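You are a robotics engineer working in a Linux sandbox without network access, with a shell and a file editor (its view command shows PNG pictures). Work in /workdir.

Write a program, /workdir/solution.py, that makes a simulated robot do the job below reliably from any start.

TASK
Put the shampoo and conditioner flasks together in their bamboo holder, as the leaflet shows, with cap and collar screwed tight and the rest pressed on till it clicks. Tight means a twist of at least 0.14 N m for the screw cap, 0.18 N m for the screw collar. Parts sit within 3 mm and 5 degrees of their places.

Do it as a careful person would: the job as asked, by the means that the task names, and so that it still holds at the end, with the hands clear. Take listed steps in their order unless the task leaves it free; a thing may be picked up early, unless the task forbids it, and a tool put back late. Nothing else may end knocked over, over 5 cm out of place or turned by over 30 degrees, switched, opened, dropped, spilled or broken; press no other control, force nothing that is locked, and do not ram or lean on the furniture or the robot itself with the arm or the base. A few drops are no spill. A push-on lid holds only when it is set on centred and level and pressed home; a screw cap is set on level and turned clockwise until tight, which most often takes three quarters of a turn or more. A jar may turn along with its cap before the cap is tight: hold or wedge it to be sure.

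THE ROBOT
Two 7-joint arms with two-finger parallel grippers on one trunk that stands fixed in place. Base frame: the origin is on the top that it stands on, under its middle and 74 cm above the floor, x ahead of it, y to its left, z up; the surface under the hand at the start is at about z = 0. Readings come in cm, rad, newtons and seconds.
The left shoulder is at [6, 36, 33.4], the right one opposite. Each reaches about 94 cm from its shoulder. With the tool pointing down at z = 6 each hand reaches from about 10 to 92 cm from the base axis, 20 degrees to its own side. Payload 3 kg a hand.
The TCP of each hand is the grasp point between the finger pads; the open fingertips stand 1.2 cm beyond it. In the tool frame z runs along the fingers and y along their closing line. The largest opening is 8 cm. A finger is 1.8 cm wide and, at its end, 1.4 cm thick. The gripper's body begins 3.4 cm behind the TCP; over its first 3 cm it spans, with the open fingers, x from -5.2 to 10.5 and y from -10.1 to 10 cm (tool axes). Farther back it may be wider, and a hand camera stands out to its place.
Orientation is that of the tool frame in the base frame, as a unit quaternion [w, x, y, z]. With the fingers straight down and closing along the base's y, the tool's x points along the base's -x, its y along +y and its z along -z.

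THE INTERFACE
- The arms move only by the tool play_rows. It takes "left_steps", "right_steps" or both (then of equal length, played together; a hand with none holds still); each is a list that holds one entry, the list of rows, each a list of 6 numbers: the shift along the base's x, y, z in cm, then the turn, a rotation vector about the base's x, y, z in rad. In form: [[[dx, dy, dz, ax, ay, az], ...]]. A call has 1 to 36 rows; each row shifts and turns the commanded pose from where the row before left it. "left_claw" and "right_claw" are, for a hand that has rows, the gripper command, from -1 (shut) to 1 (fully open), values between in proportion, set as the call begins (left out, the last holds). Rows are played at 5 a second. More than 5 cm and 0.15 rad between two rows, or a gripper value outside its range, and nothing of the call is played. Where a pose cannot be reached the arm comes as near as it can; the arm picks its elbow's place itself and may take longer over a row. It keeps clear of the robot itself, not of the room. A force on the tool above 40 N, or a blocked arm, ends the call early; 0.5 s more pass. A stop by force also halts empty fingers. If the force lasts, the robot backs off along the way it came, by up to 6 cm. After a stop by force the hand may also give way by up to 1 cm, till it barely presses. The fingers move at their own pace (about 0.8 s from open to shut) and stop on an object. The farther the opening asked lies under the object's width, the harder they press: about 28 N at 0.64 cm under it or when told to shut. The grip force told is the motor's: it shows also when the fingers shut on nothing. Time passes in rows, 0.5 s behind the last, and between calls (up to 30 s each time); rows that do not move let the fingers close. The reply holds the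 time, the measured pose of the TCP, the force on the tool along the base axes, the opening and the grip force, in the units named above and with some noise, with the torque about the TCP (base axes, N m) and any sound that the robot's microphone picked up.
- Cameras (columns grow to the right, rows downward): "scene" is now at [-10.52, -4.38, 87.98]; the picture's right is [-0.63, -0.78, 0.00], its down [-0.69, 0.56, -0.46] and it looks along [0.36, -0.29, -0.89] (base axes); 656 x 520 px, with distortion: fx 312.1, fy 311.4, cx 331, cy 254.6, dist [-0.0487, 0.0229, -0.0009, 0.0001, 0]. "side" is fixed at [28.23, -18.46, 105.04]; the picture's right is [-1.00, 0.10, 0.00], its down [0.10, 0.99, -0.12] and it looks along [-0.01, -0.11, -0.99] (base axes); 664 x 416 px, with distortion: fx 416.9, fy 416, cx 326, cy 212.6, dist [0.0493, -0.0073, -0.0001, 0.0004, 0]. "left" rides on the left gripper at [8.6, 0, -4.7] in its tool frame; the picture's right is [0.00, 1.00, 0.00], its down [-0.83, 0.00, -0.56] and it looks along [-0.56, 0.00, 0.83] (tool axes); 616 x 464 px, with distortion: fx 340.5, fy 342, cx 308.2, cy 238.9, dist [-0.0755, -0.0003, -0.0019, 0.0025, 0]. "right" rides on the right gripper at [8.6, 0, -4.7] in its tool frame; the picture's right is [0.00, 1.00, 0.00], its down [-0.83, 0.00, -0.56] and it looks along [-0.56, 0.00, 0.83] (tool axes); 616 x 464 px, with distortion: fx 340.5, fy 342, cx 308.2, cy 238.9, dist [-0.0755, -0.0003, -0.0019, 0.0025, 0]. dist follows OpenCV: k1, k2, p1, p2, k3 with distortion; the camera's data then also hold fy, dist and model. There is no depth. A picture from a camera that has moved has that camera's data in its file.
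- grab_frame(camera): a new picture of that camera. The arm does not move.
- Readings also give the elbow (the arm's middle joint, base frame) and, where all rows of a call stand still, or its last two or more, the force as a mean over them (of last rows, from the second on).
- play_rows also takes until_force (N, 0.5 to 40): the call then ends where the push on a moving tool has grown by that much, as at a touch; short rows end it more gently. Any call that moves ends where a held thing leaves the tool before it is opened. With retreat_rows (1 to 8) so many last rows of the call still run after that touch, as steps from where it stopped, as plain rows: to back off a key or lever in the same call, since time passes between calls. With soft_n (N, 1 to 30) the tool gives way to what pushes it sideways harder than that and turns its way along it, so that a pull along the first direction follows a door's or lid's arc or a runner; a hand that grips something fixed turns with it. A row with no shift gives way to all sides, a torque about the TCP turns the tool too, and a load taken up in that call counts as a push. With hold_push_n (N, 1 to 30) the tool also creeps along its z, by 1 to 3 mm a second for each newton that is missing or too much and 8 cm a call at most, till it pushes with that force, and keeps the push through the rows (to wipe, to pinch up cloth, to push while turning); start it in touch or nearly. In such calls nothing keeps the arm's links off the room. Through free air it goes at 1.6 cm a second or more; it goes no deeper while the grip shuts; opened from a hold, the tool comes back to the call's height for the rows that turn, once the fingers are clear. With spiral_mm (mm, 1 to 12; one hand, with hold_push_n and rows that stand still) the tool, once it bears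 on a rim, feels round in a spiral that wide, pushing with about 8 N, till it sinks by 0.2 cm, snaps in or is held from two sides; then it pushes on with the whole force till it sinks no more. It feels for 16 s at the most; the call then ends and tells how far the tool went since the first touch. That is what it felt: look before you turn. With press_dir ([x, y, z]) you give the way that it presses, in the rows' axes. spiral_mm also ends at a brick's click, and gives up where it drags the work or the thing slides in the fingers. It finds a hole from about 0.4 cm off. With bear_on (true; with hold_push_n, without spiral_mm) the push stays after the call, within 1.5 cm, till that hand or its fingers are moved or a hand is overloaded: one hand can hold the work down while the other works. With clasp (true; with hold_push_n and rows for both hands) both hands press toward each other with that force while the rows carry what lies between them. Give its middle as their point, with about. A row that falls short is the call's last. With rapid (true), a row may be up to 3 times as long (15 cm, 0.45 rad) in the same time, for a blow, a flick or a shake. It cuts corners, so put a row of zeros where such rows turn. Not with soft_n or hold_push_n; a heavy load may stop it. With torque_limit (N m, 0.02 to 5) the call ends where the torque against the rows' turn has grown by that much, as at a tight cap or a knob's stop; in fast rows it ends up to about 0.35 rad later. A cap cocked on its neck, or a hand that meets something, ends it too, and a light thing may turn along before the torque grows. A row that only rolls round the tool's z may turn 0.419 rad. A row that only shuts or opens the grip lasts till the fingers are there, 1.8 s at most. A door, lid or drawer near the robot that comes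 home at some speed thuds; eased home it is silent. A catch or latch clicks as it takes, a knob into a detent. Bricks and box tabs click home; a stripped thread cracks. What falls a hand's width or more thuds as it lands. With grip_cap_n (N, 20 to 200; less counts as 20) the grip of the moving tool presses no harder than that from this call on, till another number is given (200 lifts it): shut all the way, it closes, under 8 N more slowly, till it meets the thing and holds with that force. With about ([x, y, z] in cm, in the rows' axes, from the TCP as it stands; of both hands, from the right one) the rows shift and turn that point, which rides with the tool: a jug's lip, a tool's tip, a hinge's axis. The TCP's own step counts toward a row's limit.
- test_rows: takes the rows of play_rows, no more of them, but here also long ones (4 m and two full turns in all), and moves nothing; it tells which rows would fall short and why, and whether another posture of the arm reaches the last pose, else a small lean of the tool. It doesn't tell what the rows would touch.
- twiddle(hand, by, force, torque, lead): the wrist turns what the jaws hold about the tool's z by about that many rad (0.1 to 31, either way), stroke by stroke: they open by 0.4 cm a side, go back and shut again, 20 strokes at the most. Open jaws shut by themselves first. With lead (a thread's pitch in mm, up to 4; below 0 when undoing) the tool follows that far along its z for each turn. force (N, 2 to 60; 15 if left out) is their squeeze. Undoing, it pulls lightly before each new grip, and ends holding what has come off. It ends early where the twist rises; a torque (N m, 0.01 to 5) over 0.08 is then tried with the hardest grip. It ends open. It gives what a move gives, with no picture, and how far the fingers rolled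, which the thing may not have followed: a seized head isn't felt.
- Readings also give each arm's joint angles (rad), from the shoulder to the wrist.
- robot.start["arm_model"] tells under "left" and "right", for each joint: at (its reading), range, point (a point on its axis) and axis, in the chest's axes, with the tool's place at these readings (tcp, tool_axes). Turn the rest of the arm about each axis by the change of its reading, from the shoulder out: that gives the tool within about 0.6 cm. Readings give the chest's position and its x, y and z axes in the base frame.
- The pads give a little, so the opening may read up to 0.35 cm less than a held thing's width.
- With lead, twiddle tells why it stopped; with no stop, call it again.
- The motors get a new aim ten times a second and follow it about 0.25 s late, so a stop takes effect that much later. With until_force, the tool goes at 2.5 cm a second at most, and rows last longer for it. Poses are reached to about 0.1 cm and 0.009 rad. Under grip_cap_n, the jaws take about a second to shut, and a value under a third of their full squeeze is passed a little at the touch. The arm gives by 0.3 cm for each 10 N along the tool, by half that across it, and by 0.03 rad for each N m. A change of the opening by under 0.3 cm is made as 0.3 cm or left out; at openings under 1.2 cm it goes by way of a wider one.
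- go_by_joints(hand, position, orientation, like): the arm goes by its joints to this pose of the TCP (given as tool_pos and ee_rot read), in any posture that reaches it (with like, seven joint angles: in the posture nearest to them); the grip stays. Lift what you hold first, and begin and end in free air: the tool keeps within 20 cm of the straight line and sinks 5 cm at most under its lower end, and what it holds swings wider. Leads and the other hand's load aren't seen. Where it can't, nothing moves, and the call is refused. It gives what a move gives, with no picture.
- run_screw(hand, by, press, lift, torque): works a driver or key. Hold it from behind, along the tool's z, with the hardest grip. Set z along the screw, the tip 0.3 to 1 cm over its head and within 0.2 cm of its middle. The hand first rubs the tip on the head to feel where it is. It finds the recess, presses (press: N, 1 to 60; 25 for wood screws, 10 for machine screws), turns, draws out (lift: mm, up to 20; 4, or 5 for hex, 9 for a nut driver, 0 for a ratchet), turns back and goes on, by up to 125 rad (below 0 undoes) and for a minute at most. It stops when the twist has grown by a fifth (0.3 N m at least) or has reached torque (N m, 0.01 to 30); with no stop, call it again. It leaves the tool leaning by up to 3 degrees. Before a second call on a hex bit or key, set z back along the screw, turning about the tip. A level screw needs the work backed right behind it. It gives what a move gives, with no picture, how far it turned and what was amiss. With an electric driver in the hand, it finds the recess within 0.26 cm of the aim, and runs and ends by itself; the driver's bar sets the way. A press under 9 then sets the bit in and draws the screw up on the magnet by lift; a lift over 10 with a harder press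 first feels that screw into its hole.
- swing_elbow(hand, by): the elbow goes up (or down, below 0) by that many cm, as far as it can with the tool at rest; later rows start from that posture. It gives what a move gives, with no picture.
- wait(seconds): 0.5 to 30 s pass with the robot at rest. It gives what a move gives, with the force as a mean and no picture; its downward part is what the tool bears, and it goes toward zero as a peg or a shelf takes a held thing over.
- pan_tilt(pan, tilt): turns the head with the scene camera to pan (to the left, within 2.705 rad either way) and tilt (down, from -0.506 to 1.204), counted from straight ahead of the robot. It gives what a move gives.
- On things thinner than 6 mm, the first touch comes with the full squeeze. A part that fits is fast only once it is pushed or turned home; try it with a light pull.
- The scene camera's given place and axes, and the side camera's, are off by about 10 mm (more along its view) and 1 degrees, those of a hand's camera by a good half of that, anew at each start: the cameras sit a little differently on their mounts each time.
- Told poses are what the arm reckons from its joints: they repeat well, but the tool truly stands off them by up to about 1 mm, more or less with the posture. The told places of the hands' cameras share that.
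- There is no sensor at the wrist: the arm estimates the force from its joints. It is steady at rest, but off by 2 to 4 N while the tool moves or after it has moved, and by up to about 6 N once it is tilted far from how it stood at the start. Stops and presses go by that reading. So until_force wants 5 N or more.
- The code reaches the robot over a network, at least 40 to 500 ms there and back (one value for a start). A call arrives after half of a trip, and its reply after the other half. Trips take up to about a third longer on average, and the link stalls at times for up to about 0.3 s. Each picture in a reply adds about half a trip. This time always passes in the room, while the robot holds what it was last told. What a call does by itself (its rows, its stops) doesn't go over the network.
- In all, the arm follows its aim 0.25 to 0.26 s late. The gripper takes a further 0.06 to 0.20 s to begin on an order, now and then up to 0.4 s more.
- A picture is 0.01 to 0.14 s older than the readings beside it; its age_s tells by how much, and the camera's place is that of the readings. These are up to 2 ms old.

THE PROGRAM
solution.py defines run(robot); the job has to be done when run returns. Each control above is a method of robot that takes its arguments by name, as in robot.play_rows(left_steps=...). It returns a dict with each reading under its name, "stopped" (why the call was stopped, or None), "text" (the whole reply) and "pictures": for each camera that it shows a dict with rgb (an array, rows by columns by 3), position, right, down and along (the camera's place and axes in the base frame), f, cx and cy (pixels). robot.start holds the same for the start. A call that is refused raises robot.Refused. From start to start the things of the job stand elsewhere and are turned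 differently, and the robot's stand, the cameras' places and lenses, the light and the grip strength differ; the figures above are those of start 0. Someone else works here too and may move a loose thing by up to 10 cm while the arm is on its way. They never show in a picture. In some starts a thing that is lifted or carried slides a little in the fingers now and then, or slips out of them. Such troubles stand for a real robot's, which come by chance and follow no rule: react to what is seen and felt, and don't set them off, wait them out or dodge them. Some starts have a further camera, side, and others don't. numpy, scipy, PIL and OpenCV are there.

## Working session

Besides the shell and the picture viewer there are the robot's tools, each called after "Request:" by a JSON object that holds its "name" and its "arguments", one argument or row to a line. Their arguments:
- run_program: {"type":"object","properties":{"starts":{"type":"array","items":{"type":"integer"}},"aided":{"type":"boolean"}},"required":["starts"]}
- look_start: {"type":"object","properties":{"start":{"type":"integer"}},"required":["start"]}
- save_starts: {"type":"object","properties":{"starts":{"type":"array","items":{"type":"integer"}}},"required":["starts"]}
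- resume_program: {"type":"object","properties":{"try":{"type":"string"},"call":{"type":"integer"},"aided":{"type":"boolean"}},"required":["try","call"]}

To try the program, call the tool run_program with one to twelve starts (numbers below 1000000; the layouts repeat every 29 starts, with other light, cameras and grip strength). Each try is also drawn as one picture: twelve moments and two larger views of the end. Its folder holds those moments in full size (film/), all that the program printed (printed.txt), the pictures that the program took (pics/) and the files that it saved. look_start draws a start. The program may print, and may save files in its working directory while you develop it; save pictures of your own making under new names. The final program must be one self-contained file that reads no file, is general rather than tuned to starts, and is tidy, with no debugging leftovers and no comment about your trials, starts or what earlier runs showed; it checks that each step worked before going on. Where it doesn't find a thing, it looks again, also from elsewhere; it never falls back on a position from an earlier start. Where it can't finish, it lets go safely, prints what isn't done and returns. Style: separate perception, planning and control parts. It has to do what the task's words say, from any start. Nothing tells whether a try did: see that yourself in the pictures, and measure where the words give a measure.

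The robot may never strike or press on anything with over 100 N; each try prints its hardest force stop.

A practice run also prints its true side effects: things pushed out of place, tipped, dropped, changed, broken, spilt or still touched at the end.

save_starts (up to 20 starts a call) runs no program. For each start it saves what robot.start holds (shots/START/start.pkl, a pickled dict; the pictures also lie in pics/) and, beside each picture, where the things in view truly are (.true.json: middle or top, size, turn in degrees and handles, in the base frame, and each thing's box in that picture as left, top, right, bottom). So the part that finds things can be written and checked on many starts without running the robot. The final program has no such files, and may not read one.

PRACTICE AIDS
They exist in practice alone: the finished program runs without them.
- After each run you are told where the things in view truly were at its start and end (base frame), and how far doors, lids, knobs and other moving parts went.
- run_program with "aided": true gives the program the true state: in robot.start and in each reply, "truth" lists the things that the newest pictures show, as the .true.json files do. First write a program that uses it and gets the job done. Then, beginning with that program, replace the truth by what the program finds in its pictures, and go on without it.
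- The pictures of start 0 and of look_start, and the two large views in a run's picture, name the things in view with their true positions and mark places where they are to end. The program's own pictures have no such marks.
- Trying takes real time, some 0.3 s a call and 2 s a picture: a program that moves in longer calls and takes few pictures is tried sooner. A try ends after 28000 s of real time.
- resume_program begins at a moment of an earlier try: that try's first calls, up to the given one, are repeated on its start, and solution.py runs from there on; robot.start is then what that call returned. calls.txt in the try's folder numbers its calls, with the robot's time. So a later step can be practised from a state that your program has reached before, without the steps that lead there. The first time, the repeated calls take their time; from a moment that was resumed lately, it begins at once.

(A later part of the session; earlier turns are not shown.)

```bash
cd /workdir; cat dev/k_job.py
```

```text
# --------------------------------------------------------------------------
# Control: the job
# --------------------------------------------------------------------------

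TRIES = 8
SEARCH_LOOKS = 30
TOUCH = 7.0         # force that counts as a touch
PRESSES = (16.0, 30.0)
THREAD_PITCH = 3.0  # mm
THREAD_RISE = 0.6   # a cap rests this far above its seat before it is turned
EMPTY = 0.05        # an opening under this holds nothing
SEATED = 0.28       # a part this near its seat's height is home


class Job:
    def __init__(self, robot):
        self.arms, self.world = Arms(robot), World()
        self.eyes, self.planner = Eyes(self.world), None
        self.hand = None                    # the hand at work
        self.parked = {}                    # hand: posture
        self.bound_for = None               # the hand and posture last travelled to
        self.held, self.grasp = None, None
        self.least_opening = EMPTY          # under this, the part no longer sits in the fingers as it was taken
        self.done, self.fast = [], set()    # fast: parts that have clicked, or have been turned tight

    # ---- getting about

    def spheres(self, hand):
        carrying = self.held and hand == self.hand
        return tool_spheres(self.arms.opening(hand), load_spheres(self.held, inverse(self.grasp.tool)) if carrying else None)

    def travel(self, hand, posture):
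        solids = self.planner.solids([self.held]) + self.planner.unknown_solids()
        space, self.bound_for = Space(hand, solids, self.arms.joints(other_hand(hand))), (hand, posture)
        carrying = self.held and hand == self.hand
        route = plan_route(space, self.arms.joints(hand), posture, self.spheres(hand), low=carrying)
        if route is None:
            raise Blocked(f"no clear route for the {hand} arm")
        self.parked.pop(hand, None)
        for waypoint in route:
            if carrying:
                self.arms.glide(hand, waypoint, self.check_hold)
            else:
                self.arms.swing(hand, waypoint)

    def shun(self):
        """Notes that the posture last travelled to has led to trouble."""
        hand, posture = self.bound_for
        self.planner.shunned[hand].append(posture)

    def park(self, hand, posture):
        if hand not in self.parked:
            self.travel(hand, self.planner.ready(hand))
        self.travel(hand, posture)
        self.parked[hand] = posture

    def use(self, hand, work=None):
        """Makes this the hand at work, with the other arm out of the way of the work."""
        idle = other_hand(hand)
        posture = self.planner.parked(idle, work)
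        if idle not in self.parked or (posture is not self.planner.parked(idle) and (posture != self.parked[idle]).any()):
            self.park(idle, posture)
        self.hand = hand
        if hand in self.parked:
            self.travel(hand, self.planner.ready(hand))

    def back_off(self, distance=APPROACH):
        self.arms.line(self.hand, backed(self.arms.tool(self.hand), distance))

    # ---- looking

    def see(self, camera=None):
        camera = camera or self.hand
        picture = self.arms.picture(camera)
        if self.held:
            self.world.poses[self.held] = self.arms.tool(self.hand) @ inverse(self.grasp.tool)
        hold = (self.arms.tool(camera), self.arms.opening(camera)) if camera in HANDS else (None, None)
        return self.eyes.view(camera, picture, self.arms.both(), *hold)

    def look_at(self, target, distance, used):
        """A picture of a point from a side that none of the used tool poses had; None if there is no such view."""
        reach = self.planner.view(self.hand, target, distance, self.spheres(self.hand), used, self.arms.both())
        if reach is None:
            return None
        used.append(reach.tool)
        try:
            self.travel(self.hand, reach.posture)
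        except Blocked:
            self.shun()
            return None
        return self.see()

    def find_leaflet(self):
        """The leaflet tells on which side the wall is, so it is looked for before the arms swing."""
        pan, tilt = self.arms.state["head pan, tilt"]
        for turned in (0, 0.5, -0.5, 1.1, -1.1):
            if turned:
                self.arms.call("pan_tilt", pan=pan + turned, tilt=tilt - 0.1)
            if self.eyes.discover(self.see("scene"), [LEAFLET]):
                return
        raise Failure("the leaflet is nowhere to be seen")

    def find_missing(self):
        """Looks about, from ever other places, until it is known where every thing is."""
        used, checked, unseen, looks, idle = [], [], np.ones(len(SEARCH_GRID)), 0, 0
        while looks < SEARCH_LOOKS:
            if self.hand not in self.eyes.mounts and HOLDER not in self.world.missing():
                self.calibrate()
            missing = self.world.missing(self.held)
            unsure = [name for name in sorted(self.world.unsure) if checked.count(name) < 4]
            if not missing and not unsure:
                self.world.unsure.clear()
                return
            self.rise()
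            searching = missing and (looks < 4 or not unsure)
            if searching:
                target, looks = self.planner.search_spot(missing[0], unseen), looks + 1
                view = self.look_at(target, 36 if looks < 9 else 28, used)
                unseen[np.linalg.norm(SEARCH_GRID - target, axis=1) < (8 if view else 15)] /= 2 if view else 4
            else:
                checked.append(unsure[0])
                view = self.look_at(self.planner.telling_spot(unsure[0]), 30, used)
            if view is not None:
                self.eyes.review(view, None, self.held)
                unseen *= 1 - 0.95 * view.coverage(SEARCH_GRID) if searching else 1
            idle = 0 if missing != self.world.missing(self.held) or set(unsure) - self.world.unsure else idle + 1
            if idle % 3 == 2 and not self.held:
                self.use(other_hand(self.hand))
        raise Failure(f"the {missing[0]} is nowhere to be seen")

    def rise(self):
        """Takes the hand up above whatever may stand unseen on the table."""
        tool = self.arms.tool(self.hand)
        lowest = (placed_spheres(tool, self.spheres(self.hand))[:, 2] - self.spheres(self.hand)[:, 3]).min()
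        for target in (shifted(tool, (UNKNOWN_HEIGHT + 1 - lowest) * UP), backed(tool, 6)) if lowest < UNKNOWN_HEIGHT else ():
            way = follow(self.hand, self.arms.joints(self.hand), target)
            if way is not None and self.planner.space(self.hand, [self.held]).full_gap(way, self.spheres(self.hand)).min() > 0.3:
                self.arms.line(self.hand, target)
                return

    def calibrate(self):
        """Finds how the working hand's camera sits on its mount, from views all round the holder."""
        views, used = [], []
        for distance in (38, 27, 33, 24, 30, 36):
            if len(views) >= 4 and self.eyes.calibrate(views):
                return
            view = self.look_at(middle_of(HOLDER, self.world.poses[HOLDER]), distance, used)
            if view is not None:
                self.eyes.review(view)
                views.append(view)
            if HOLDER in self.world.lost:
                raise Setback("the holder is not where it was")
        if not self.eyes.calibrate(views):
            raise Setback(f"the {self.hand} camera could not be calibrated")

    def prepare(self, hand, work=None):
        self.use(hand, work)
        if hand not in self.eyes.mounts:
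            self.calibrate()
            return False
        return True

    def survey(self):
        self.arms.raise_both(12)
        self.find_leaflet()
        self.planner = Planner(self.world)
        self.travel(self.planner.wall_hand, self.planner.ready(self.planner.wall_hand))
        self.use(self.planner.wall_hand)
        self.eyes.discover(self.see("scene"), [HOLDER])

    # ---- taking things up and putting them down

    def sight(self, name, strict=False):
        """Measures where a thing is now. Plans no longer hold if it, or one near it, has been moved."""
        view, before = self.see(), self.world.poses[name]
        moved = self.eyes.review(view, name, self.held, strict)
        return view, not moved and apart(name, before, self.world.poses[name]) < MOVED

    def close_in(self, aim):
        """Moves the open fingers slowly round a thing; draws back if they meet something on the way."""
        try:
            self.arms.move(self.hand, aim, 0.5, until_force=2 * TOUCH)
        except Blocked:
            self.back_off()
            raise

    def take(self, transfer):
        """Closes the fingers on a thing."""
        name, hand, grasp, arms = transfer.name, self.hand, transfer.grasp, self.arms
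        arms.grip(hand, grasp.opening)
        self.travel(hand, transfer.pick.posture)
        if not self.sight(name, strict=name != HOLDER)[1]:
            raise Setback(f"things have moved about the {name}")
        T, planned = self.world.poses[name], transfer.pick.tool @ inverse(grasp.tool)
        aim = (T if name == HOLDER else nearest_likeness(SHAPES[name], T, planned)) @ grasp.tool
        aim = eased_off_feet(aim, self.spheres(hand))
        arms.move(hand, backed(aim, APPROACH / 2))
        self.close_in(aim)
        if not self.sight(name)[1]:
            self.back_off()
            raise Setback(f"things have moved about the {name}")
        self.world.put(name, T, self.world.doubts[name])     # the sight from farther off is the more exact one
        arms.align(hand, aim)
        arms.grip(hand, 0)
        self.least_opening = grasp.span * (0.38 if transfer.dragged or SHAPES[name].round else 0.8)
        if not self.least_opening < arms.opening(hand) < grasp.span + 0.45:
            arms.grip(hand, grasp.opening)
            self.back_off()
            self.eyes.forget(name)
            raise Setback(f"the {name} is not in the grip as it should be")
        self.held, self.grasp = name, grasp

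    def check_hold(self):
        """Makes sure that the part has not slipped out of the fingers, nor swung round between them."""
        name = self.held
        if name and self.arms.opening(self.hand) < self.least_opening:
            self.arms.grip(self.hand, 0)
            place = self.shed() if self.arms.opening(self.hand) > EMPTY else self.arms.tool(self.hand)
            self.release()
            self.world.lose(name, place)
            raise Setback(f"the {name} slipped in the fingers")

    def shed(self):
        """Lays the held part on the table, however it may hang in the fingers; gives the tool's pose there."""
        self.least_opening = EMPTY
        reach = self.planner.over_bare_spot(self.hand, self.held, self.arms.joints(self.hand))
        if reach is not None:
            with contextlib.suppress(Blocked):
                self.travel(self.hand, reach.posture)
        tool = self.arms.tool(self.hand)
        self.arms.line(self.hand, shifted(tool, (2 - tool[2, 3]) * UP), 0.5, until_force=TOUCH)
        place, self.held = self.arms.tool(self.hand), None
        self.arms.grip(self.hand, self.arms.opening(self.hand) + 1.5)
        self.back_off()
        return place

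    def measure_hold(self, view):
        """Updates the grasp to how the part really sits in the fingers."""
        T = self.eyes.locate_held(view, self.held)
        if T is not None:
            self.grasp = self.grasp._replace(tool=inverse(T) @ view.tool)

    def aim_for(self, T):
        """The tool pose that brings the held part to pose T."""
        now = self.arms.tool(self.hand) @ inverse(self.grasp.tool)
        return nearest_likeness(SHAPES[self.held], T, now) @ self.grasp.tool

    def release(self):
        self.arms.grip(self.hand, max(self.grasp.opening, self.arms.opening(self.hand) + 1))
        self.held = None

    def lift(self):
        tool = self.arms.tool(self.hand)
        self.arms.line(self.hand, shifted(tool, 0.8 * UP), 0.8)
        self.check_hold()
        self.arms.line(self.hand, lifted(tool), 2)
        self.check_hold()

    def put_down(self, spot=None):
        """Stands or lays the held part on a bare spot of the table."""
        name, hand = self.held, self.hand
        for _ in range(3):
            reach, landed = self.planner.put_down(hand, name, self.grasp, self.arms.joints(hand), spot)
            self.travel(hand, reach.posture)
            view = self.see()
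            self.measure_hold(view)
            if not self.eyes.review(view, None, name):
                break
            spot = None
        aim, landed = touch_down(name, self.grasp, reach.tool, landed)
        self.arms.move(hand, shifted(aim, 1.2 * UP), 2)
        self.arms.line(hand, shifted(aim, -0.3 * UP), 0.25, until_force=TOUCH - 1)
        self.check_hold()
        self.world.put(name, landed)
        self.release()
        self.back_off()
        self.sight(name, strict=True)

    def drag(self, target):
        """Slides the held thing to a pose, barely off the table."""
        name, tool = self.held, self.arms.tool(self.hand)
        shift = (target - self.world.poses[name])[:3, 3] * [1, 1, 0]
        self.arms.line(self.hand, shifted(tool, 0.5 * UP), 0.5)
        self.arms.line(self.hand, shifted(tool, shift + 0.5 * UP), 0.5, until_force=25)
        self.arms.line(self.hand, shifted(self.arms.tool(self.hand), -0.5 * UP), 0.25)
        self.world.put(name, shifted(self.world.poses[name], (self.arms.tool(self.hand) - tool)[:3, 3] * [1, 1, 0]))
        self.release()
        self.back_off()
        self.sight(name, strict=name != HOLDER)

    # ---- fitting

    def height_over_seat(self, step):
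        return (self.arms.tool(self.hand) @ inverse(self.grasp.tool))[2, 3] - self.world.seat(step)[2, 3]

    def hover(self, step):
        """Brings the held part over its seat and measures both; tells whether that is in reach."""
        self.use(self.hand, self.world.seat(step)[:3, 3])
        for _ in range(4):
            self.find_missing()
            place = functools.partial(self.planner.place, self.hand, step, self.grasp)
            reach = place(self.arms.joints(self.hand)) or place()
            if reach is None:
                return False
            self.travel(self.hand, reach.posture)
            for _ in range(3):
                view, unmoved = self.sight(step.base)
                if not unmoved:
                    break
                self.measure_hold(view)
                above = shifted(self.aim_for(self.world.seat(step)), (self.world.free_height(step) + HOVER / 2) * UP)
                gap = pose_gap(self.arms.tool(self.hand), above)
                if np.linalg.norm(gap[3:]) > 0.35:
                    break
                self.arms.align(self.hand, above)
                self.check_hold()
                if np.linalg.norm(gap[:2]) < 0.25 and np.linalg.norm(gap[3:]) < 0.05:
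                    return True
        return False

    def insert(self, step, feel):
        """Lowers the held part onto its seat and presses it on; tells whether it went in."""
        arms, hand, self.arms.latched = self.arms, self.hand, False
        limit = {"set": 0.5, "press": 0.4, "screw": THREAD_RISE + 0.4}[step.fixing]
        touched = arms.line(hand, shifted(self.aim_for(self.world.seat(step)), -1.2 * UP), 0.35, until_force=TOUCH)
        self.check_hold()
        if not touched:
            self.eyes.forget(HOLDER)
            return False
        if feel and self.height_over_seat(step) > limit:
            arms.push_down(hand, 10, spiral_mm=4)
        if step.fixing == "press":
            self.press_home()
        elif self.height_over_seat(step) > limit:
            arms.push_down(hand, 10)
        self.check_hold()
        return arms.latched or self.height_over_seat(step) < limit

    def press_home(self):
        for force in PRESSES:
            if not self.arms.latched:
                self.arms.push_down(self.hand, force)

    def leave(self, step):
        """Draws the hand back from a seated part, and notes whether that has clicked and stayed home."""
        self.back_off()
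        if self.arms.latched:
            self.fast.add(step.name)

    def fit(self, step):
        """Puts the held part on its seat and lets go of it."""
        for attempt in range(3):
            if not self.hover(step):
                break
            above = self.arms.tool(self.hand)
            if self.insert(step, feel=attempt > 0):
                self.release()
                self.world.fix(step)
                self.fast.discard(step.name)
                if step.fixing == "screw":
                    self.screw(step)
                self.leave(step)
                return
            self.arms.line(self.hand, shifted(self.arms.tool(self.hand), (above[2, 3] + 1 - self.arms.tool(self.hand)[2, 3]) * UP), 1)
        raise Setback(f"the {step.name} did not go on")

    def screw(self, step, rise=THREAD_RISE):
        """Turns a cap that lies on its thread, between the open fingers, until it is tight."""
        for _ in range(3):
            upright = self.world.seat(step) @ pose([0, 0, step.grip + rise], tool_down(0))
            heading = heading_of(self.arms.tool(self.hand)) - heading_of(upright)
            self.arms.align(self.hand, pose(upright[:3, 3], yawed(heading) @ upright[:3, :3]))
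            reply = self.arms.call("twiddle", hand=self.hand, by=15, force=20, torque=step.twist, lead=THREAD_PITCH)
            if "rose to the torque" in (reply["stopped"] or ""):
                self.fast.add(step.name)
                return
            rise = THREAD_RISE / 2

    def return_to(self, step, plan, opening):
        """Brings a hand back over a seated part; gives the tool pose at the part. plan(hand) gives a reach or None."""
        hand = next((hand for hand in (self.hand, other_hand(self.hand)) if plan(hand)), None)
        if hand is None:
            raise Failure(f"the {step.name} is out of reach on its seat")
        self.prepare(hand, self.world.seat(step)[:3, 3])
        reach, before = plan(hand), self.world.seat(step)
        self.arms.grip(hand, opening)
        if reach is not None:
            self.travel(hand, reach.posture)
        if reach is None or not self.sight(step.base)[1]:
            raise Setback(f"things have moved about the {step.base}")
        return shifted(reach.tool, (self.world.seat(step) - before)[:3, 3])

    def press_again(self, step):
        """Presses a seated part home with the shut fingertips."""
        top = self.return_to(step, lambda hand: self.planner.press(hand, step, self.arms.joints(hand)), 0)
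        self.arms.move(self.hand, backed(top, 2))
        self.arms.latched = False
        self.arms.line(self.hand, backed(top, -0.5), 0.3, until_force=TOUCH)
        self.press_home()
        if not self.arms.latched:
            self.arms.line(self.hand, backed(self.arms.tool(self.hand), -0.5), 0.05, until_force=5)
        self.leave(step)
        self.arms.grip(self.hand, WIDEST)

    def screw_again(self, step, rise):
        """Takes hold of a cap once more; one that stopped too high is eased back before it is turned on."""
        grasp = fitting_grasps(step)[0]
        aim = shifted(self.return_to(step, lambda hand: self.planner.place(hand, step, grasp), grasp.opening), rise * UP)
        self.arms.move(self.hand, backed(aim, 4))
        self.close_in(aim)
        if step.name in self.fast:
            self.fast.remove(step.name)
            self.arms.call("twiddle", hand=self.hand, by=-3, force=20)
            self.arms.grip(self.hand, grasp.opening)
        self.screw(step, rise)
        self.back_off()

    def is_home(self, step, rise, repeats):
        """Judges a part by how far it is seen to stand above its seat, and by what was felt and heard."""
        if step.fixing == "screw":
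            return step.name in self.fast and rise < SEATED
        if step.fixing == "set" or step.name in self.fast or repeats > 1:
            return rise < 2 * SEATED
        return repeats > 0 and rise < SEATED

    def confirm(self, step):
        """Looks whether a part is home, and presses or turns it again if it is not."""
        used = []
        for attempt in range(4):
            rise = self.eyes.rise_on_seat(self.see(), step)
            for distance in (22, 26) if rise is None else ():
                view = self.look_at(self.world.seat(step)[:3, 3], distance, used)
                rise = rise if rise is not None or view is None else self.eyes.rise_on_seat(view, step)
            if rise is None:
                self.world.lose(step.name, self.world.seat(step))
                raise Setback(f"the {step.name} is not on its seat")
            if self.is_home(step, rise, attempt):
                self.done.append(step.name)
                return
            if step.fixing == "screw":
                self.screw_again(step, min(rise, 2 * THREAD_RISE))
            else:
                self.press_again(step)
        raise Failure(f"the {step.name} does not go home")

    # ---- the whole

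    def carry_out(self, transfer):
        if not self.prepare(transfer.hand, self.world.poses[transfer.name][:3, 3]):
            return
        self.take(transfer)
        if transfer.dragged:
            self.drag(transfer.spot)
            return
        self.lift()
        if transfer.spot is None:
            self.fit(next(step for step in STEPS if step.name == transfer.name))
        else:
            self.put_down(transfer.spot)

    def advance(self, step):
        """Does the next thing that a step needs."""
        if self.held:
            self.put_down()
        self.find_missing()
        if step.name in self.world.bases:
            self.confirm(step)
            return
        move = None if self.world.bases else self.planner.early_move(self.hand)
        move = move or self.planner.transfer(step, self.hand)
        if move is None:
            raise Failure(f"there is no way to bring the {step.name} to its seat")
        self.carry_out(move)

    def recover(self, setback):
        """After a blocked move, an empty hand draws back to where it is not in the other arm's way."""
        blocked = isinstance(setback, Blocked)
        if blocked:
            self.shun()
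        with contextlib.suppress(Setback):
            self.check_hold()
            if blocked and not self.held:
                self.travel(self.hand, self.planner.ready(self.hand))

    def work(self):
        self.survey()
        for step in STEPS:
            setbacks = 0
            for _ in range(3 * TRIES):
                try:
                    self.advance(step)
                except Setback as setback:
                    setbacks += 1
                    print(f"{step.name}: {setback}")
                    self.recover(setback)
                if step.name in self.done or setbacks == TRIES:
                    break
            if step.name not in self.done:
                raise Failure(f"the {step.name} could not be fitted")

    def withdraw(self):
        """Puts down what is held and takes the hand clear of the work."""
        if self.held:
            with contextlib.suppress(Setback, Failure, self.arms.robot.Refused):
                self.put_down()
        if self.held:
            with contextlib.suppress(Setback):
                self.shed()
        if self.hand:
            with contextlib.suppress(Setback):
                self.travel(self.hand, self.planner.ready(self.hand))


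def run(robot):
    job = Job(robot)
    try:
        job.work()
    except (Failure, Setback, robot.Refused) as problem:
        print(f"Stopped: {problem}.")
    job.withdraw()
    left = [step.name for step in STEPS if step.name not in job.done]
    print("Not done: " + ", ".join(left) if left else "Both flasks are put together in their holder.")
```

```bash
cd /workdir; cat dev/k_parts.py; ls runs/025_start164 runs/025_start164/pics | head -30; ls runs/025_start164/pics | wc -l
```

```text
# --------------------------------------------------------------------------
# The kit: shapes, and the leaflet's steps. A thing's origin is the middle of
# its foot, z runs up its axis and x along its longer side.
# --------------------------------------------------------------------------

WHITE, TEAL, PURPLE, ORANGE, YELLOW, BAMBOO, WOOD, SHADE = range(8)
OVAL_POWER = 2.5
MOVED = 1.5         # a thing this far off its place has been moved

Rest = namedtuple("Rest", "tilt least most pose")     # a part that leans by least to most settles in this pose


class Shape:
    """A round or oval body: rings (z, half length, half width, colour above) up its outside, and its bores."""

    def __init__(self, rings, top_bore=None, foot_bore=None, label_gap=0.0):
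        self.rings = np.array(rings, float)
        self.top_bore, self.foot_bore, self.label_gap = top_bore, foot_bore, label_gap
        self.height = self.rings[-1, 0]
        self.length, self.width = 2 * self.rings[:, 1].max(), 2 * self.rings[:, 2].max()
        self.round = self.length == self.width
        self.hull = np.vstack([ring_points(*ring[:3], np.arange(24) * PI / 12) for ring in self.rings])
        self.rests = self.find_rests()

    def find_rests(self):
        """The ways the body can stand or lie on the table, from upright to upside down."""
        z, a, b = self.rings[:, :3].T
        bulk = np.diff(z) * (a[1:] + a[:-1]) * (b[1:] + b[:-1])
        weight = bulk @ (z[1:] + z[:-1]) / 2 / bulk.sum()
        tilts = np.radians(np.arange(181))
        level = (np.outer(np.sin(tilts), b) + np.outer(np.cos(tilts), weight - z)).max(1)
        crests = [0] + [k for k in range(1, 180) if level[k] == level[max(0, k - 8):k + 9].max()] + [180]
        rests = []
        for first, last in zip(crests, crests[1:]):
            tilt = tilts[first + level[first:last + 1].argmin()]
            rests.append(Rest(tilt, tilts[first], tilts[last], self.grounded(turn([tilt, 0, 0]))))
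        return rests

    def grounded(self, R):
        """The pose, turned by R, in which the body touches the table with its middle over the origin."""
        return pose([*(-R[:2, 2] * self.height / 2), -(self.hull @ R[2]).min()], R)

    def rest_for(self, T):
        return next(rest for rest in self.rests if tilt_of(T) <= rest.most)


def ring_points(z, a, b, angles):
    """Points on a circle, or on an oval that is a little fuller than an ellipse."""
    power = 2 if a == b else OVAL_POWER
    c, s = np.cos(angles), np.sin(angles)
    scale = (np.abs(c) ** power + np.abs(s) ** power) ** (-1 / power)
    return np.c_[a * c * scale, b * s * scale, np.full(len(angles), z)]


def round_shape(colour, rings, top_bore=None, foot_bore=None):
    bores = [bore and (bore[0], bore[0], bore[1]) for bore in (top_bore, foot_bore)]
    return Shape([(z, radius, radius, colour) for z, radius in rings], *bores)


def flask_shape(colour, neck, bore):
    return Shape([(0, 2.93, 1.72, WHITE), (0.25, 3.13, 1.92, WHITE), (3.4, 3.2, 1.97, colour), (9.0, 3.32, 2.05, WHITE),
                  (12.75, 3.4, 2.1, WHITE), (12.75, 3.21, 1.91, WHITE), (13.3, 3.21, 1.91, WHITE),
                  (13.65, neck, neck, WHITE), (15.02, neck, neck, WHITE)], (bore, bore, 3.0), label_gap=0.55)


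def top_shape(colour, a, b, height, seam, chamfer):
    return Shape([(0, a, b, colour), (seam - 0.04, a, b, SHADE), (seam + 0.04, a, b, colour), (height - 0.29, a, b, colour),
                  (height, a - chamfer, b - chamfer, colour)], foot_bore=(a - 0.16, b - 0.16, height - 0.4))


HOLDER, LEAFLET, SHAMPOO, CONDITIONER = "flask holder", "leaflet", "shampoo flask", "conditioner flask"
HOLDER_SIZE = np.array([21.0, 9.0, 4.2])
LEAFLET_SIZE = (42.0, 29.7)
LEAFLET_SHEET = pose([0, -9.65, 0], turn([-0.47, 0, 0]))     # the sheet rises along z from its lower edge

SHAPES = {
    SHAMPOO: flask_shape(TEAL, 1.2, 0.98),
    CONDITIONER: flask_shape(PURPLE, 1.54, 1.33),
    "neck plug": round_shape(ORANGE, [(0, 0.87), (0.8, 0.87), (0.8, 1.125), (1.68, 1.125)], (0.835, 0.7)),
    "inner vial": round_shape(YELLOW, [(0, 1.28), (3.6, 1.28), (3.6, 1.53), (3.8, 1.53), (3.8, 1.26), (4.63, 1.26)],
                              (1.035, 4.4)),
    "screw cap": round_shape(TEAL, [(0, 1.47), (2.27, 1.47)], None, (1.25, 2.1)),
    "nozzle insert": round_shape(WHITE, [(0, 1.0), (0.62, 1.0), (0.62, 1.27), (0.8, 1.27), (0.8, 0.62), (1.8, 0.62),
                                         (1.94, 0.42)], (0.18, 1.0)),
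    "screw collar": round_shape(PURPLE, [(0, 1.81), (1.7, 1.81)], (1.28, 0.2), (1.6, 1.51)),
    "oval compartment": Shape([(0, 3.4, 2.1, WHITE), (3.17, 3.4, 2.1, TEAL), (3.8, 3.4, 2.1, WHITE), (4.05, 3.4, 2.1, WHITE),
                               (4.05, 3.2, 1.9, WHITE), (5.0, 3.2, 1.9, WHITE), (5.16, 3.03, 1.73, WHITE),
                               (5.16, 0.71, 0.71, WHITE), (5.42, 0.71, 0.71, WHITE)], (0.5, 0.5, 1.0), (3.3, 2.0, 3.8)),
    "tall flask top": top_shape(PURPLE, 3.39, 2.08, 6.43, 5.44, 0.39),
    "short flask top": top_shape(TEAL, 3.3, 2.02, 2.43, 1.34, 0.3),
}

# base and seat: where the part ends; grip: height of the TCP on it; twist: torque to screw it with
Step = namedtuple("Step", "name base seat fixing grip twist", defaults=(None,))
STEPS = [
    Step(SHAMPOO, HOLDER, (-5.2, 0.45, 1.3), "set", 12.2),
    Step(CONDITIONER, HOLDER, (5.2, 0.45, 1.3), "set", 12.2),
    Step("neck plug", SHAMPOO, (0, 0, 14.2), "press", 2.15),
    Step("inner vial", CONDITIONER, (0, 0, 11.5), "press", 5.15),
    Step("screw cap", SHAMPOO, (0, 0, 13.9), "screw", 2.0, 0.20),
    Step("nozzle insert", CONDITIONER, (0, 0, 15.6), "press", 2.25),
    Step("screw collar", CONDITIONER, (0, 0, 13.9), "screw", 1.6, 0.25),
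    Step("oval compartment", SHAMPOO, (0, 0, 12.75), "press", 2.8),
    Step("tall flask top", CONDITIONER, (0, 0, 12.75), "press", 4.2),
    Step("short flask top", SHAMPOO, (0, 0, 16.8), "press", 1.7),
]


def step_of(name):
    return next(step for step in STEPS if step.name == name)


def likenesses(shape):
    """The turns about its axis after which a part looks the same."""
    return [pose(rotation=yawed(a)) for a in (np.arange(24) * PI / 12 if shape.round else (0, PI))]


def nearest_likeness(shape, T, wanted):
    """Pose T of a part, turned about its axis to the likeness nearest to the wanted pose."""
    R = T[:3, :3].T @ wanted[:3, :3]
    angle = math.atan2(R[1, 0] - R[0, 1], R[0, 0] + R[1, 1])
    return T @ pose(rotation=yawed(angle if shape.round else PI * round(angle / PI)))


def middle_of(name, T):
    return apply(T, [0, 0, (SHAPES[name].height if name in SHAPES else HOLDER_SIZE[2]) / 2])


def apart(name, A, B):
    """How far a thing's points lie apart, roughly, between two of its poses."""
    A = nearest_likeness(SHAPES[name], A, B) if name in SHAPES else A
    return np.linalg.norm(middle_of(name, A) - middle_of(name, B)) + 3 * np.linalg.norm(pose_gap(A, B)[3:])


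class World:
    """What is known of the things: their poses, how far off these may be, and which parts sit on which."""

    def __init__(self):
        self.poses, self.doubts, self.bases, self.lost, self.table_marks = {}, {}, {}, set(), []
        self.unsure = set()     # things that have been seen from one place only

    def carried_by(self, name):
        """The parts that move along with a thing."""
        on_it = [part for part, base in self.bases.items() if base == name]
        return on_it + [upper for part in on_it for upper in self.carried_by(part)]

    def put(self, name, T, doubt=0.5):
        if name in self.poses:
            change = T @ inverse(self.poses[name])
            for part in self.carried_by(name):
                self.poses[part] = change @ self.poses[part]
        self.poses[name], self.doubts[name] = T, doubt
        self.lost.discard(name)
        self.table_marks.append(T[:2, 3])

    def fix(self, step):
        """Notes that a step's part now sits on its base."""
        self.poses[step.name], self.doubts[step.name] = self.seat(step), self.doubts[step.base]
        self.bases[step.name] = step.base

    def lose(self, name, near=None):
        """Notes that a thing is no longer where it was; near is a pose to search from."""
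        self.lost.add(name)
        self.bases.pop(name, None)
        self.unsure.discard(name)
        if near is not None:
            self.poses[name] = pose(near[:3, 3] * [1, 1, 0])

    def missing(self, held=None):
        names = [HOLDER, LEAFLET] + [step.name for step in STEPS]
        return [name for name in names if name != held and (name in self.lost or name not in self.poses)]

    def loose(self):
        """The steps whose parts lie at known places on the table."""
        return [step for step in STEPS if step.name in self.poses and step.name not in self.bases]

    def seat(self, step):
        return self.poses[step.base] @ pose(step.seat)

    def stack(self, step):
        """The things that a step's part is put into or over."""
        return [HOLDER] if step.base == HOLDER else [step.base] + self.carried_by(step.base)

    def free_height(self, step):
        """How far above its seat a part is clear of them."""
        tops = [2 * middle_of(name, self.poses[name])[2] - self.poses[name][2, 3]
                for name in self.stack(step) if name != step.name]
        return max(tops) - self.seat(step)[2, 3]
runs/025_start164:
calls.json
calls.txt
film
film.png
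log.txt
pics
printed.txt
solution.py
views.json

runs/025_start164/pics:
000_left.json
000_left.png
000_right.json
000_right.png
000_scene.json
000_scene.png
000_side.json
000_side.png
002_scene.json
002_scene.png
008_scene.json
008_scene.png
010_left.json
010_left.png
013_left.json
013_left.png
016_left.json
016_left.png
296
```

```bash
cd /workdir; cat dev/k_eyes.py dev/k_see.py
```

```text
# --------------------------------------------------------------------------
# Perception: keeping what is known of the things up to date
# --------------------------------------------------------------------------

FOUND = 0.95        # least merit of a thing that is newly found
PRESENT = 0.6       # least merit of one that is where it was expected
GLIMPSED = 0.3      # and of one that is known to be there, but is seen badly
SLIPS = ((0.07, 0.007, 0.0), (0.3, 0.015, 0.08), (0.3, 0.12, 0.3))    # slide, swing, and the merit by which such a slip must show


class Eyes:
    def __init__(self, world):
        self.world, self.mounts, self.casts, self.first_views = world, {}, {}, {}
        self.vouched = set()    # things that were missed in one picture, and then found at the same place

    def view(self, camera, picture, joints, tool, opening):
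        view = View(camera, picture, joints, tool, opening, self.mounts.get(camera, np.eye(4)))
        casts = self.casts.setdefault(camera, [])
        casts += [cast for cast in [view.cast()] if cast is not None]
        view.classify(np.median(casts, 0) if casts else np.zeros(3))
        view.things = self.standing()
        self.first_views = {name: first for name, first in self.first_views.items() if name in self.world.unsure}
        return view

    def standing(self, *without):
        """The poses of the things whose places are known."""
        gone = [*self.world.lost, *without]
        gone += [part for name in gone for part in self.world.carried_by(name)]
        return {name: T for name, T in self.world.poses.items() if name not in gone}

    def riders(self, name):
        return {part: inverse(self.world.poses[name]) @ self.world.poses[part] for part in self.world.carried_by(name)}

    def error(self, view, T):
        """How far off a place may be that is read from this picture."""
        distance = np.linalg.norm(T[:3, 3] - view.eye)
        return 0.05 + 0.005 * distance if view.camera in self.mounts else 0.4 + 0.018 * distance

    def calibrate(self, views):
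        """Finds how a hand's camera sits on its mount from pictures of the holder; tells whether that worked."""
        things = {name: self.world.poses[name] for name in [HOLDER] + self.world.carried_by(HOLDER)}
        fit = best_mount(views, things) if len(views) > 2 else None
        if fit is None or fit.doubt.max() > 1 / 6 or np.median(fit.agreement) < 0.9 - 0.06 * len(views):
            return False
        self.mounts[views[0].camera] = fit.mount
        self.world.put(HOLDER, fit.poses[HOLDER], 0.15)
        for view in views:
            self.review(view)
        return True

    def forget(self, name):
        """Notes that a thing has been felt not to be at its place."""
        self.vouched.discard(name)
        self.world.lose(name)

    # ---- things on the table

    def search(self, view, name):
        """The best match of a thing anywhere on the table, if it is good enough."""
        least, seen = (0.7 * FOUND, 0.5) if name == LEAFLET else (FOUND, 0.5 if name == HOLDER else 0.7)
        found = detections(view, name, self.standing(name), self.riders(name))
        return next((match for match in found if match.merit > least and match.seen > seen), None)

    def discover(self, view, names):
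        """Looks for things whose places are not known, the big ones first; lists those that it finds."""
        found = []
        for name in sorted(names, key=lambda name: -MODELS[name].radius):
            match = self.search(view, name)
            if match is not None:
                if name in self.world.lost and apart(name, match.pose, self.world.poses[name]) < MOVED:
                    self.vouched.add(name)
                self.world.put(name, match.pose, self.error(view, match.pose))
                self.world.unsure.add(name)
                self.first_views[name] = view
                found.append(name)
                self.drop_lookalikes()
        view.things = self.standing()
        return found

    def drop_lookalikes(self):
        """Gives up finds that lie behind things found since: it was these that were seen."""
        for name in self.world.unsure & set(SHAPES):
            if matched(self.first_views[name], name, self.world.poses[name], self.standing(name)).seen < 0.45:
                self.world.lose(name)

    def tracked(self, view, name, T, freedom, pivot=None):
        """The match of a thing near a pose. The parts that sit on it speak for it, too."""
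        group = {name: T, **{part: T @ X for part, X in self.riders(name).items()}}
        others = self.standing(name)
        motion = fitted(view, group, others, middle_of(name, T) if pivot is None else pivot, freedom)[0]
        things = {**others, **{part: motion @ X for part, X in group.items()}}
        matches = {part: matched(view, part, things[part], {other: X for other, X in things.items() if other != part})
                   for part in group}
        telling = [match for part, match in matches.items() if part == name or match.seen > 0.3]
        return max(telling, key=lambda match: (max(match.merit, PRESENT), match.seen))._replace(pose=things[name])

    def check(self, view, name, wanted, strict):
        """Looks whether a thing is still at its place; one that is wanted is measured afresh."""
        T, doubt = self.world.poses[name], self.world.doubts[name]
        if not wanted and not view.shows(apply(T, MODELS[name].patches.points[:40]), self.standing(name)).mean() > 0.4:
            return True
        slack = math.hypot(doubt, self.error(view, T)) + (0.3 if wanted else 0.1)
        freedom = on_table(slack, min(0.15, slack / MODELS[name].radius))
        match = self.tracked(view, name, T, freedom)
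        if strict and name in SHAPES:
            other = self.tracked(view, name, turned_round(name, T), freedom)
            match = other if other.merit > match.merit + 0.05 else match
        plain = match.seen > 0.7 and view.scale(T[:3, 3]) > 6
        if plain and name in self.world.unsure and unit(view.eye - T[:3, 3]) @ unit(self.first_views[name].eye - T[:3, 3]) < 0.95:
            self.world.unsure.remove(name)
            strict = strict or match.merit < PRESENT
        absent = match.merit < PRESENT and (strict or (plain and match.fill < 0.2))
        closer = self.error(view, T) < 0.8 * doubt and match.seen > 0.7
        rival = self.search(view, name) if absent or strict or (closer and match.merit < 1.5 * FOUND) else None
        if rival is not None and rival.merit > match.merit + 0.15:
            self.vouched.discard(name)
            self.world.put(name, rival.pose, self.error(view, rival.pose))
            return apart(name, rival.pose, T) < MOVED + 2 * doubt
        if absent and name not in self.vouched:
            self.world.lose(name)
            return False
        if match.merit > PRESENT and (wanted or closer):
            self.world.put(name, match.pose, self.error(view, T))
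        return True

    def refine_leaflet(self, view):
        T, doubt = self.world.poses[LEAFLET], self.world.doubts[LEAFLET]
        if doubt > 0.6 and view.camera in self.mounts:
            motion, left = fitted(view, {LEAFLET: T}, self.standing(LEAFLET), T[:3, 3], on_table(doubt, doubt / 80))
            outline = view.outline({LEAFLET: motion @ T}, self.standing(LEAFLET))
            if left.max() < 0.25 and np.average(view.agreement(outline, 1.2)[1], weights=outline.lengths) > 0.5:
                self.world.put(LEAFLET, motion @ T, 0.5)
                self.world.unsure.discard(LEAFLET)

    def review(self, view, subject=None, held=None, strict=False):
        """Checks the things against a picture and measures the subject; lists those that are not where they were.
        With strict, the subject counts as gone unless the picture shows it."""
        names = [HOLDER] + [step.name for step in self.world.loose() if step.name != held]
        wanted = HOLDER if subject in self.world.bases else subject
        moved = [name for name in sorted(names, key=lambda name: -MODELS[name].radius) if name in self.standing()
                 and not self.check(view, name, name == wanted, strict and name == wanted)]
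        if subject in self.world.bases and HOLDER not in self.world.lost:
            self.measure_flask(view, subject)
        self.refine_leaflet(view)
        self.discover(view, [name for name in self.world.missing(held) if name not in moved])
        return moved

    # ---- things in the hand and on their seats

    def measure_flask(self, view, name):
        """Measures a flask that stands in the holder, where it has a little play."""
        seat = nearest_likeness(SHAPES[name], self.world.seat(step_of(name)), self.world.poses[name])
        match = self.tracked(view, name, seat, np.diag([0.15, 0.15, 0.04, 0.01, 0.01, 0.02]), seat[:3, 3])
        if match.merit > GLIMPSED:
            self.world.put(name, match.pose)

    def locate_held(self, view, name):
        """The pose of the part in the fingers, between which it may have slid or turned; None if it is not made out."""
        T, (x, y, z) = self.world.poses[name], view.tool[:3, :3].T
        twist, matches = 0.1 * abs(T[:3, 0] @ y) + 0.01, []
        for slide, swing, handicap in SLIPS:
            freedom = np.array([[*slide * x, 0, 0, 0], [*0.05 * y, 0, 0, 0], [*slide * z, 0, 0, 0], [0, 0, 0, *swing * y],
                                [0, 0, 0, *0.015 * np.cross(y, T[:3, 2])], [0, 0, 0, *twist * T[:3, 2]]])
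            match = self.tracked(view, name, T, freedom, view.tool[:3, 3])
            matches.append(match._replace(merit=match.merit - handicap))
        match = ranked(matches)[0]
        return match.pose if match.merit > GLIMPSED else None

    def rise_on_seat(self, view, step):
        """How far a part stands above its place on its base; None if the picture does not show it there."""
        world, name = self.world, step.name
        del world.bases[name]
        self.check(view, HOLDER, True, False)
        if step.base != HOLDER:
            self.measure_flask(view, step.base)
        world.fix(step)
        seat, play = world.seat(step), 0.15 if step.base == HOLDER else 0.06
        match = self.tracked(view, name, seat, np.diag([play, play, 0.6, 0.012, 0.012, 0.03]))
        return (middle_of(name, match.pose) - middle_of(name, seat))[2] if match.merit > PRESENT else None


# --------------------------------------------------------------------------
# Perception: finding a thing in a picture
# --------------------------------------------------------------------------

WORK_AREA = np.array([(-15, -80), (90, 80)])

# seen: the share of the thing that is in view; fill: the share of that which has its colours;
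# merit: about 1.5 where its colours and edges are all there, and under 0.5 for a chance match
Match = namedtuple("Match", "pose seen fill merit")


def unexplained(view, things):
    """The colour odds of a picture, without what the robot and the known things account for."""
    odds = view.odds * (view.fingers == 0)[..., None]
    odds[view.robot_mask, WHITE] = 0
    for name, T in things.items():
        model = MODELS[name]
        for colour in range(WOOD) if name == LEAFLET else model.colours:
            points = LEAFLET_HULL if name == LEAFLET else model.patches.points[model.patches.colours == colour]
            mask, points = np.zeros(view.size[::-1], np.uint8), apply(T, points)
            points = points[unit(points - view.eye) @ view.frame[:3, 2] > 0.52]
            if not len(points):
                continue
            view.fill(mask, points)
            grown = cv2.dilate(mask, np.ones((2 * min(12, int(0.6 * view.scale(points.mean(0)))) + 3,) * 2, np.uint8)) > 0
            for channel in (YELLOW, BAMBOO) if colour in (YELLOW, BAMBOO) else (colour,):
                odds[grown, channel] = 0
    return odds


def printed(view, odds):
    """Odds in which only paper with fine print counts as white."""
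    light = view.tones[..., 2]
    busy = cv2.blur(np.minimum(np.abs(light - cv2.GaussianBlur(light, (0, 0), 2.5)), 0.12), (17, 17))
    odds = odds.copy()
    odds[..., WHITE] = np.clip((busy - 0.025) / 0.02, 0, 1) * (cv2.blur(odds[..., WOOD], (9, 9)) < 0.4)
    odds[view.robot_mask, WHITE] = 0.3
    return odds


def matched(view, name, T, others, odds=None):
    """How well a picture bears out that a thing is at a pose."""
    model, odds = MODELS[name], view.odds if odds is None else odds
    points, colours, scale = apply(T, model.patches.points), model.patches.colours, view.scale(apply(T, model.middle))
    area = np.maximum(0, (unit(view.eye - points) * (model.patches.normals @ T[:3, :3].T)).sum(1))
    area[area > 0] *= ~model.hides(T, view.eye, points[area > 0], -0.03)
    pixels = view.project(points)
    seen = area * view.shows(points, others) * view.lookup(view.lit, pixels)
    shares = np.bincount(colours, seen)
    outline = view.outline({name: T}, others) if shares.max() > 2 else None
    if outline is None or (outline.colours < 0).sum() < 4:
        return Match(T, 0, 0, 0)
    fills = np.bincount(colours, seen * view.lookup(odds, pixels, colours)) / np.maximum(shares, 1e-6)
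    fill = min(1, np.average(fills, weights=np.sqrt(shares) * (shares > 2)))
    rim = selected(outline, (outline.colours < 0).any(1))
    sharpness = min(1, 0.3 + 1.5 * np.average(view.evidence(rim, 1)[1].max(1), weights=rim.lengths))
    beyond = rim.pixels + rim.normals * np.where(rim.colours[:, :1] < 0, -1, 1) * (2.5 + 0.25 * scale)
    hull = cv2.convexHull(pixels.astype(np.float32))
    outside = rim.lengths * [cv2.pointPolygonTest(hull, (float(u), float(v)), False) < 0 for u, v in beyond]
    spill = min(1, view.lookup(odds, beyond, rim.colours.max(1)) @ outside / max(1, outside.sum()))
    accounted, found = view.agreement(outline, 0.6 + 0.025 * scale)
    edges = (accounted - 0.3 * outline.lengths @ (1 - found)) / (2 * PI * model.radius * scale)
    upset = 0.05 * (1 - T[2, 2])      # things mostly stand upright
    return Match(T, seen.sum() / area.sum(), fill, fill * sharpness * (1 - 0.8 * spill) + edges - upset)


def ranked(matches):
    return sorted(matches, key=lambda match: -match.merit)


def turned_round(name, T):
    """The pose that is most easily taken for T: the part stood on its other end, or laid the other way round."""
    R = T[:3, :3] @ turn([PI, 0, 0]) if abs(T[2, 2]) > 0.99 else yawed(PI) @ T[:3, :3]
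    return shifted(SHAPES[name].grounded(R), middle_of(name, T) * [1, 1, 0])


def resting_poses(name):
    """For each way in which a thing can rest at the origin, its poses turned this way and that."""
    if name not in SHAPES:
        return [[pose(rotation=yawed(k * PI / 12)) for k in range(24)]]
    shape = SHAPES[name]
    turns = [range(24) if 0 < rest.tilt < PI else range(1 if shape.round else 12) for rest in shape.rests]
    return [[pose(rotation=yawed(k * PI / 12)) @ rest.pose for k in ks] for rest, ks in zip(shape.rests, turns)]


def key_colour(name):
    return MODELS[name].colours[-1 if name in (SHAMPOO, CONDITIONER) else 0]


def seeds(view, name, odds):
    """Pixels in the middle of patches of a thing's colour that are not too broad for it."""
    model = MODELS[name]
    mask = (cv2.GaussianBlur(odds[..., key_colour(name)], (0, 0), 1.0) > 0.5).astype(np.uint8)
    depth = cv2.distanceTransform(mask, cv2.DIST_L2, 3)
    rows, columns = np.nonzero((depth > 1.3) & (depth == cv2.dilate(depth, np.ones((7, 7), np.uint8))))
    pixels, found = np.c_[columns, rows][np.argsort(-depth[rows, columns])], []
    for pixel, point in zip(pixels, view.level_points(pixels, min(model.middle[2], view.eye[2] / 2)) if len(pixels) else ()):
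        size, breadth = model.radius * view.scale(point), depth[pixel[1], pixel[0]]
        if (WORK_AREA[0] < point[:2]).all() and (point[:2] < WORK_AREA[1]).all() and 0.04 * size < breadth < 1.1 * size:
            if all(np.linalg.norm(pixel - other) > 0.7 * size for other in found):
                found.append(pixel)
    return found[:12]


def guess_at(view, name, odds, seed, rest):
    """The place near a pixel where a thing in a resting pose matches the colours best: (score, pose)."""
    model = MODELS[name]
    patches = selected(model.patches, slice(200))
    anchor = apply(rest, patches.points[patches.colours == key_colour(name)].mean(0))
    place = view.level_points([seed], anchor[2])[0]
    points = apply(rest, patches.points) + place - anchor
    area = (unit(view.eye - points) * (patches.normals @ rest[:3, :3].T)).sum(1)
    pixels, front, size = view.project(points), area > 0.15, model.radius * view.scale(place)
    if front.sum() < 10:
        return 0, rest
    weights = area[front] / np.sqrt(np.bincount(patches.colours[front], area[front]))[patches.colours[front]]
    hull = cv2.convexHull(pixels.astype(np.float32))[:, 0]
    lengths = np.r_[0, np.cumsum(np.linalg.norm(np.roll(hull, -1, 0) - hull, axis=1))]
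    halo = np.c_[[np.interp(np.arange(24) / 24, lengths / lengths[-1], np.r_[hull[:, i], hull[0, i]]) for i in (0, 1)]].T
    halo += unit(halo - halo.mean(0)) * (2 + 0.18 * size)
    shifts = np.stack(np.meshgrid(*[np.linspace(-0.75, 0.75, 11)] * 2), -1).reshape(-1, 2) * size
    scores = view.lookup(odds, pixels[front] + shifts[:, None], patches.colours[front]) @ weights / weights.sum()
    scores -= 0.7 * view.lookup(odds, halo + shifts[:, None], model.colours[0]).mean(1)
    return scores.max(), shifted(rest, view.level_points([seed + shifts[scores.argmax()]], anchor[2])[0] - anchor)


def rivals(view, name, odds, seed):
    """The likeliest poses of a thing near a pixel, some for each way in which it can rest: (score, pose)."""
    found = []
    for poses in resting_poses(name):
        guesses, kept = sorted((guess_at(view, name, odds, seed, rest) for rest in poses), key=lambda guess: -guess[0]), []
        for score, T in guesses:
            if score > guesses[0][0] - 0.15 and all(np.linalg.norm(pose_gap(T, other)[3:]) > 0.4 for _, other in kept):
                kept.append((score, T))
        found += kept[:4]
    return sorted(found, key=lambda guess: -guess[0])


def detections(view, name, others, riders={}):
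    """Poses at which a picture may show a thing at rest on the table, the best first. riders: what sits on it, and where."""
    odds, found = unexplained(view, others), []
    odds = printed(view, odds) if name == LEAFLET else odds
    places = sorted((rivals(view, name, odds, seed) for seed in seeds(view, name, odds)), key=lambda guesses: -guesses[0][0])
    for guesses in places[:4]:
        here = []
        for score, T in guesses:
            if score < max(0.3, guesses[0][0] - 0.3) or (len(here) == 4 and here[0].merit < 0.3):
                break
            about = {**others, **{rider: T @ X for rider, X in riders.items()}}
            T = fitted(view, {name: T}, about, middle_of(name, T), on_table(0.15 + MODELS[name].radius / 10, 0.15))[0] @ T
            here = ranked(here + [matched(view, name, T, about, odds)])
        found += here[:1]
    return ranked(found)
```

```bash
cd /workdir; python3 - <<'E'
import glob,os
from PIL import Image
f=sorted(p for p in glob.glob('runs/025_start164/pics/*.png') if not os.path.basename(p).startswith('000'))
print(len(f))
idx=[87,91,95,96,97,104,131,136,137,138]
print([(i,os.path.basename(f[i])) for i in idx])
W=Image.new('RGB',(616*3,464*3))
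for k,i in enumerate([91,95,96,97,104,131,132,136,138]):
    W.paste(Image.open(f[i]).convert('RGB'),((k%3)*616,(k//3)*464))
W.save('/tmp/m.png')
E
```

```text
144
[(87, '531_left.png'), (91, '555_left.png'), (95, '577_left.png'), (96, '580_left.png'), (97, '590_left.png'), (104, '643_left.png'), (131, '846_left.png'), (136, '880_right.png'), (137, '883_right.png'), (138, '895_right.png')]
```

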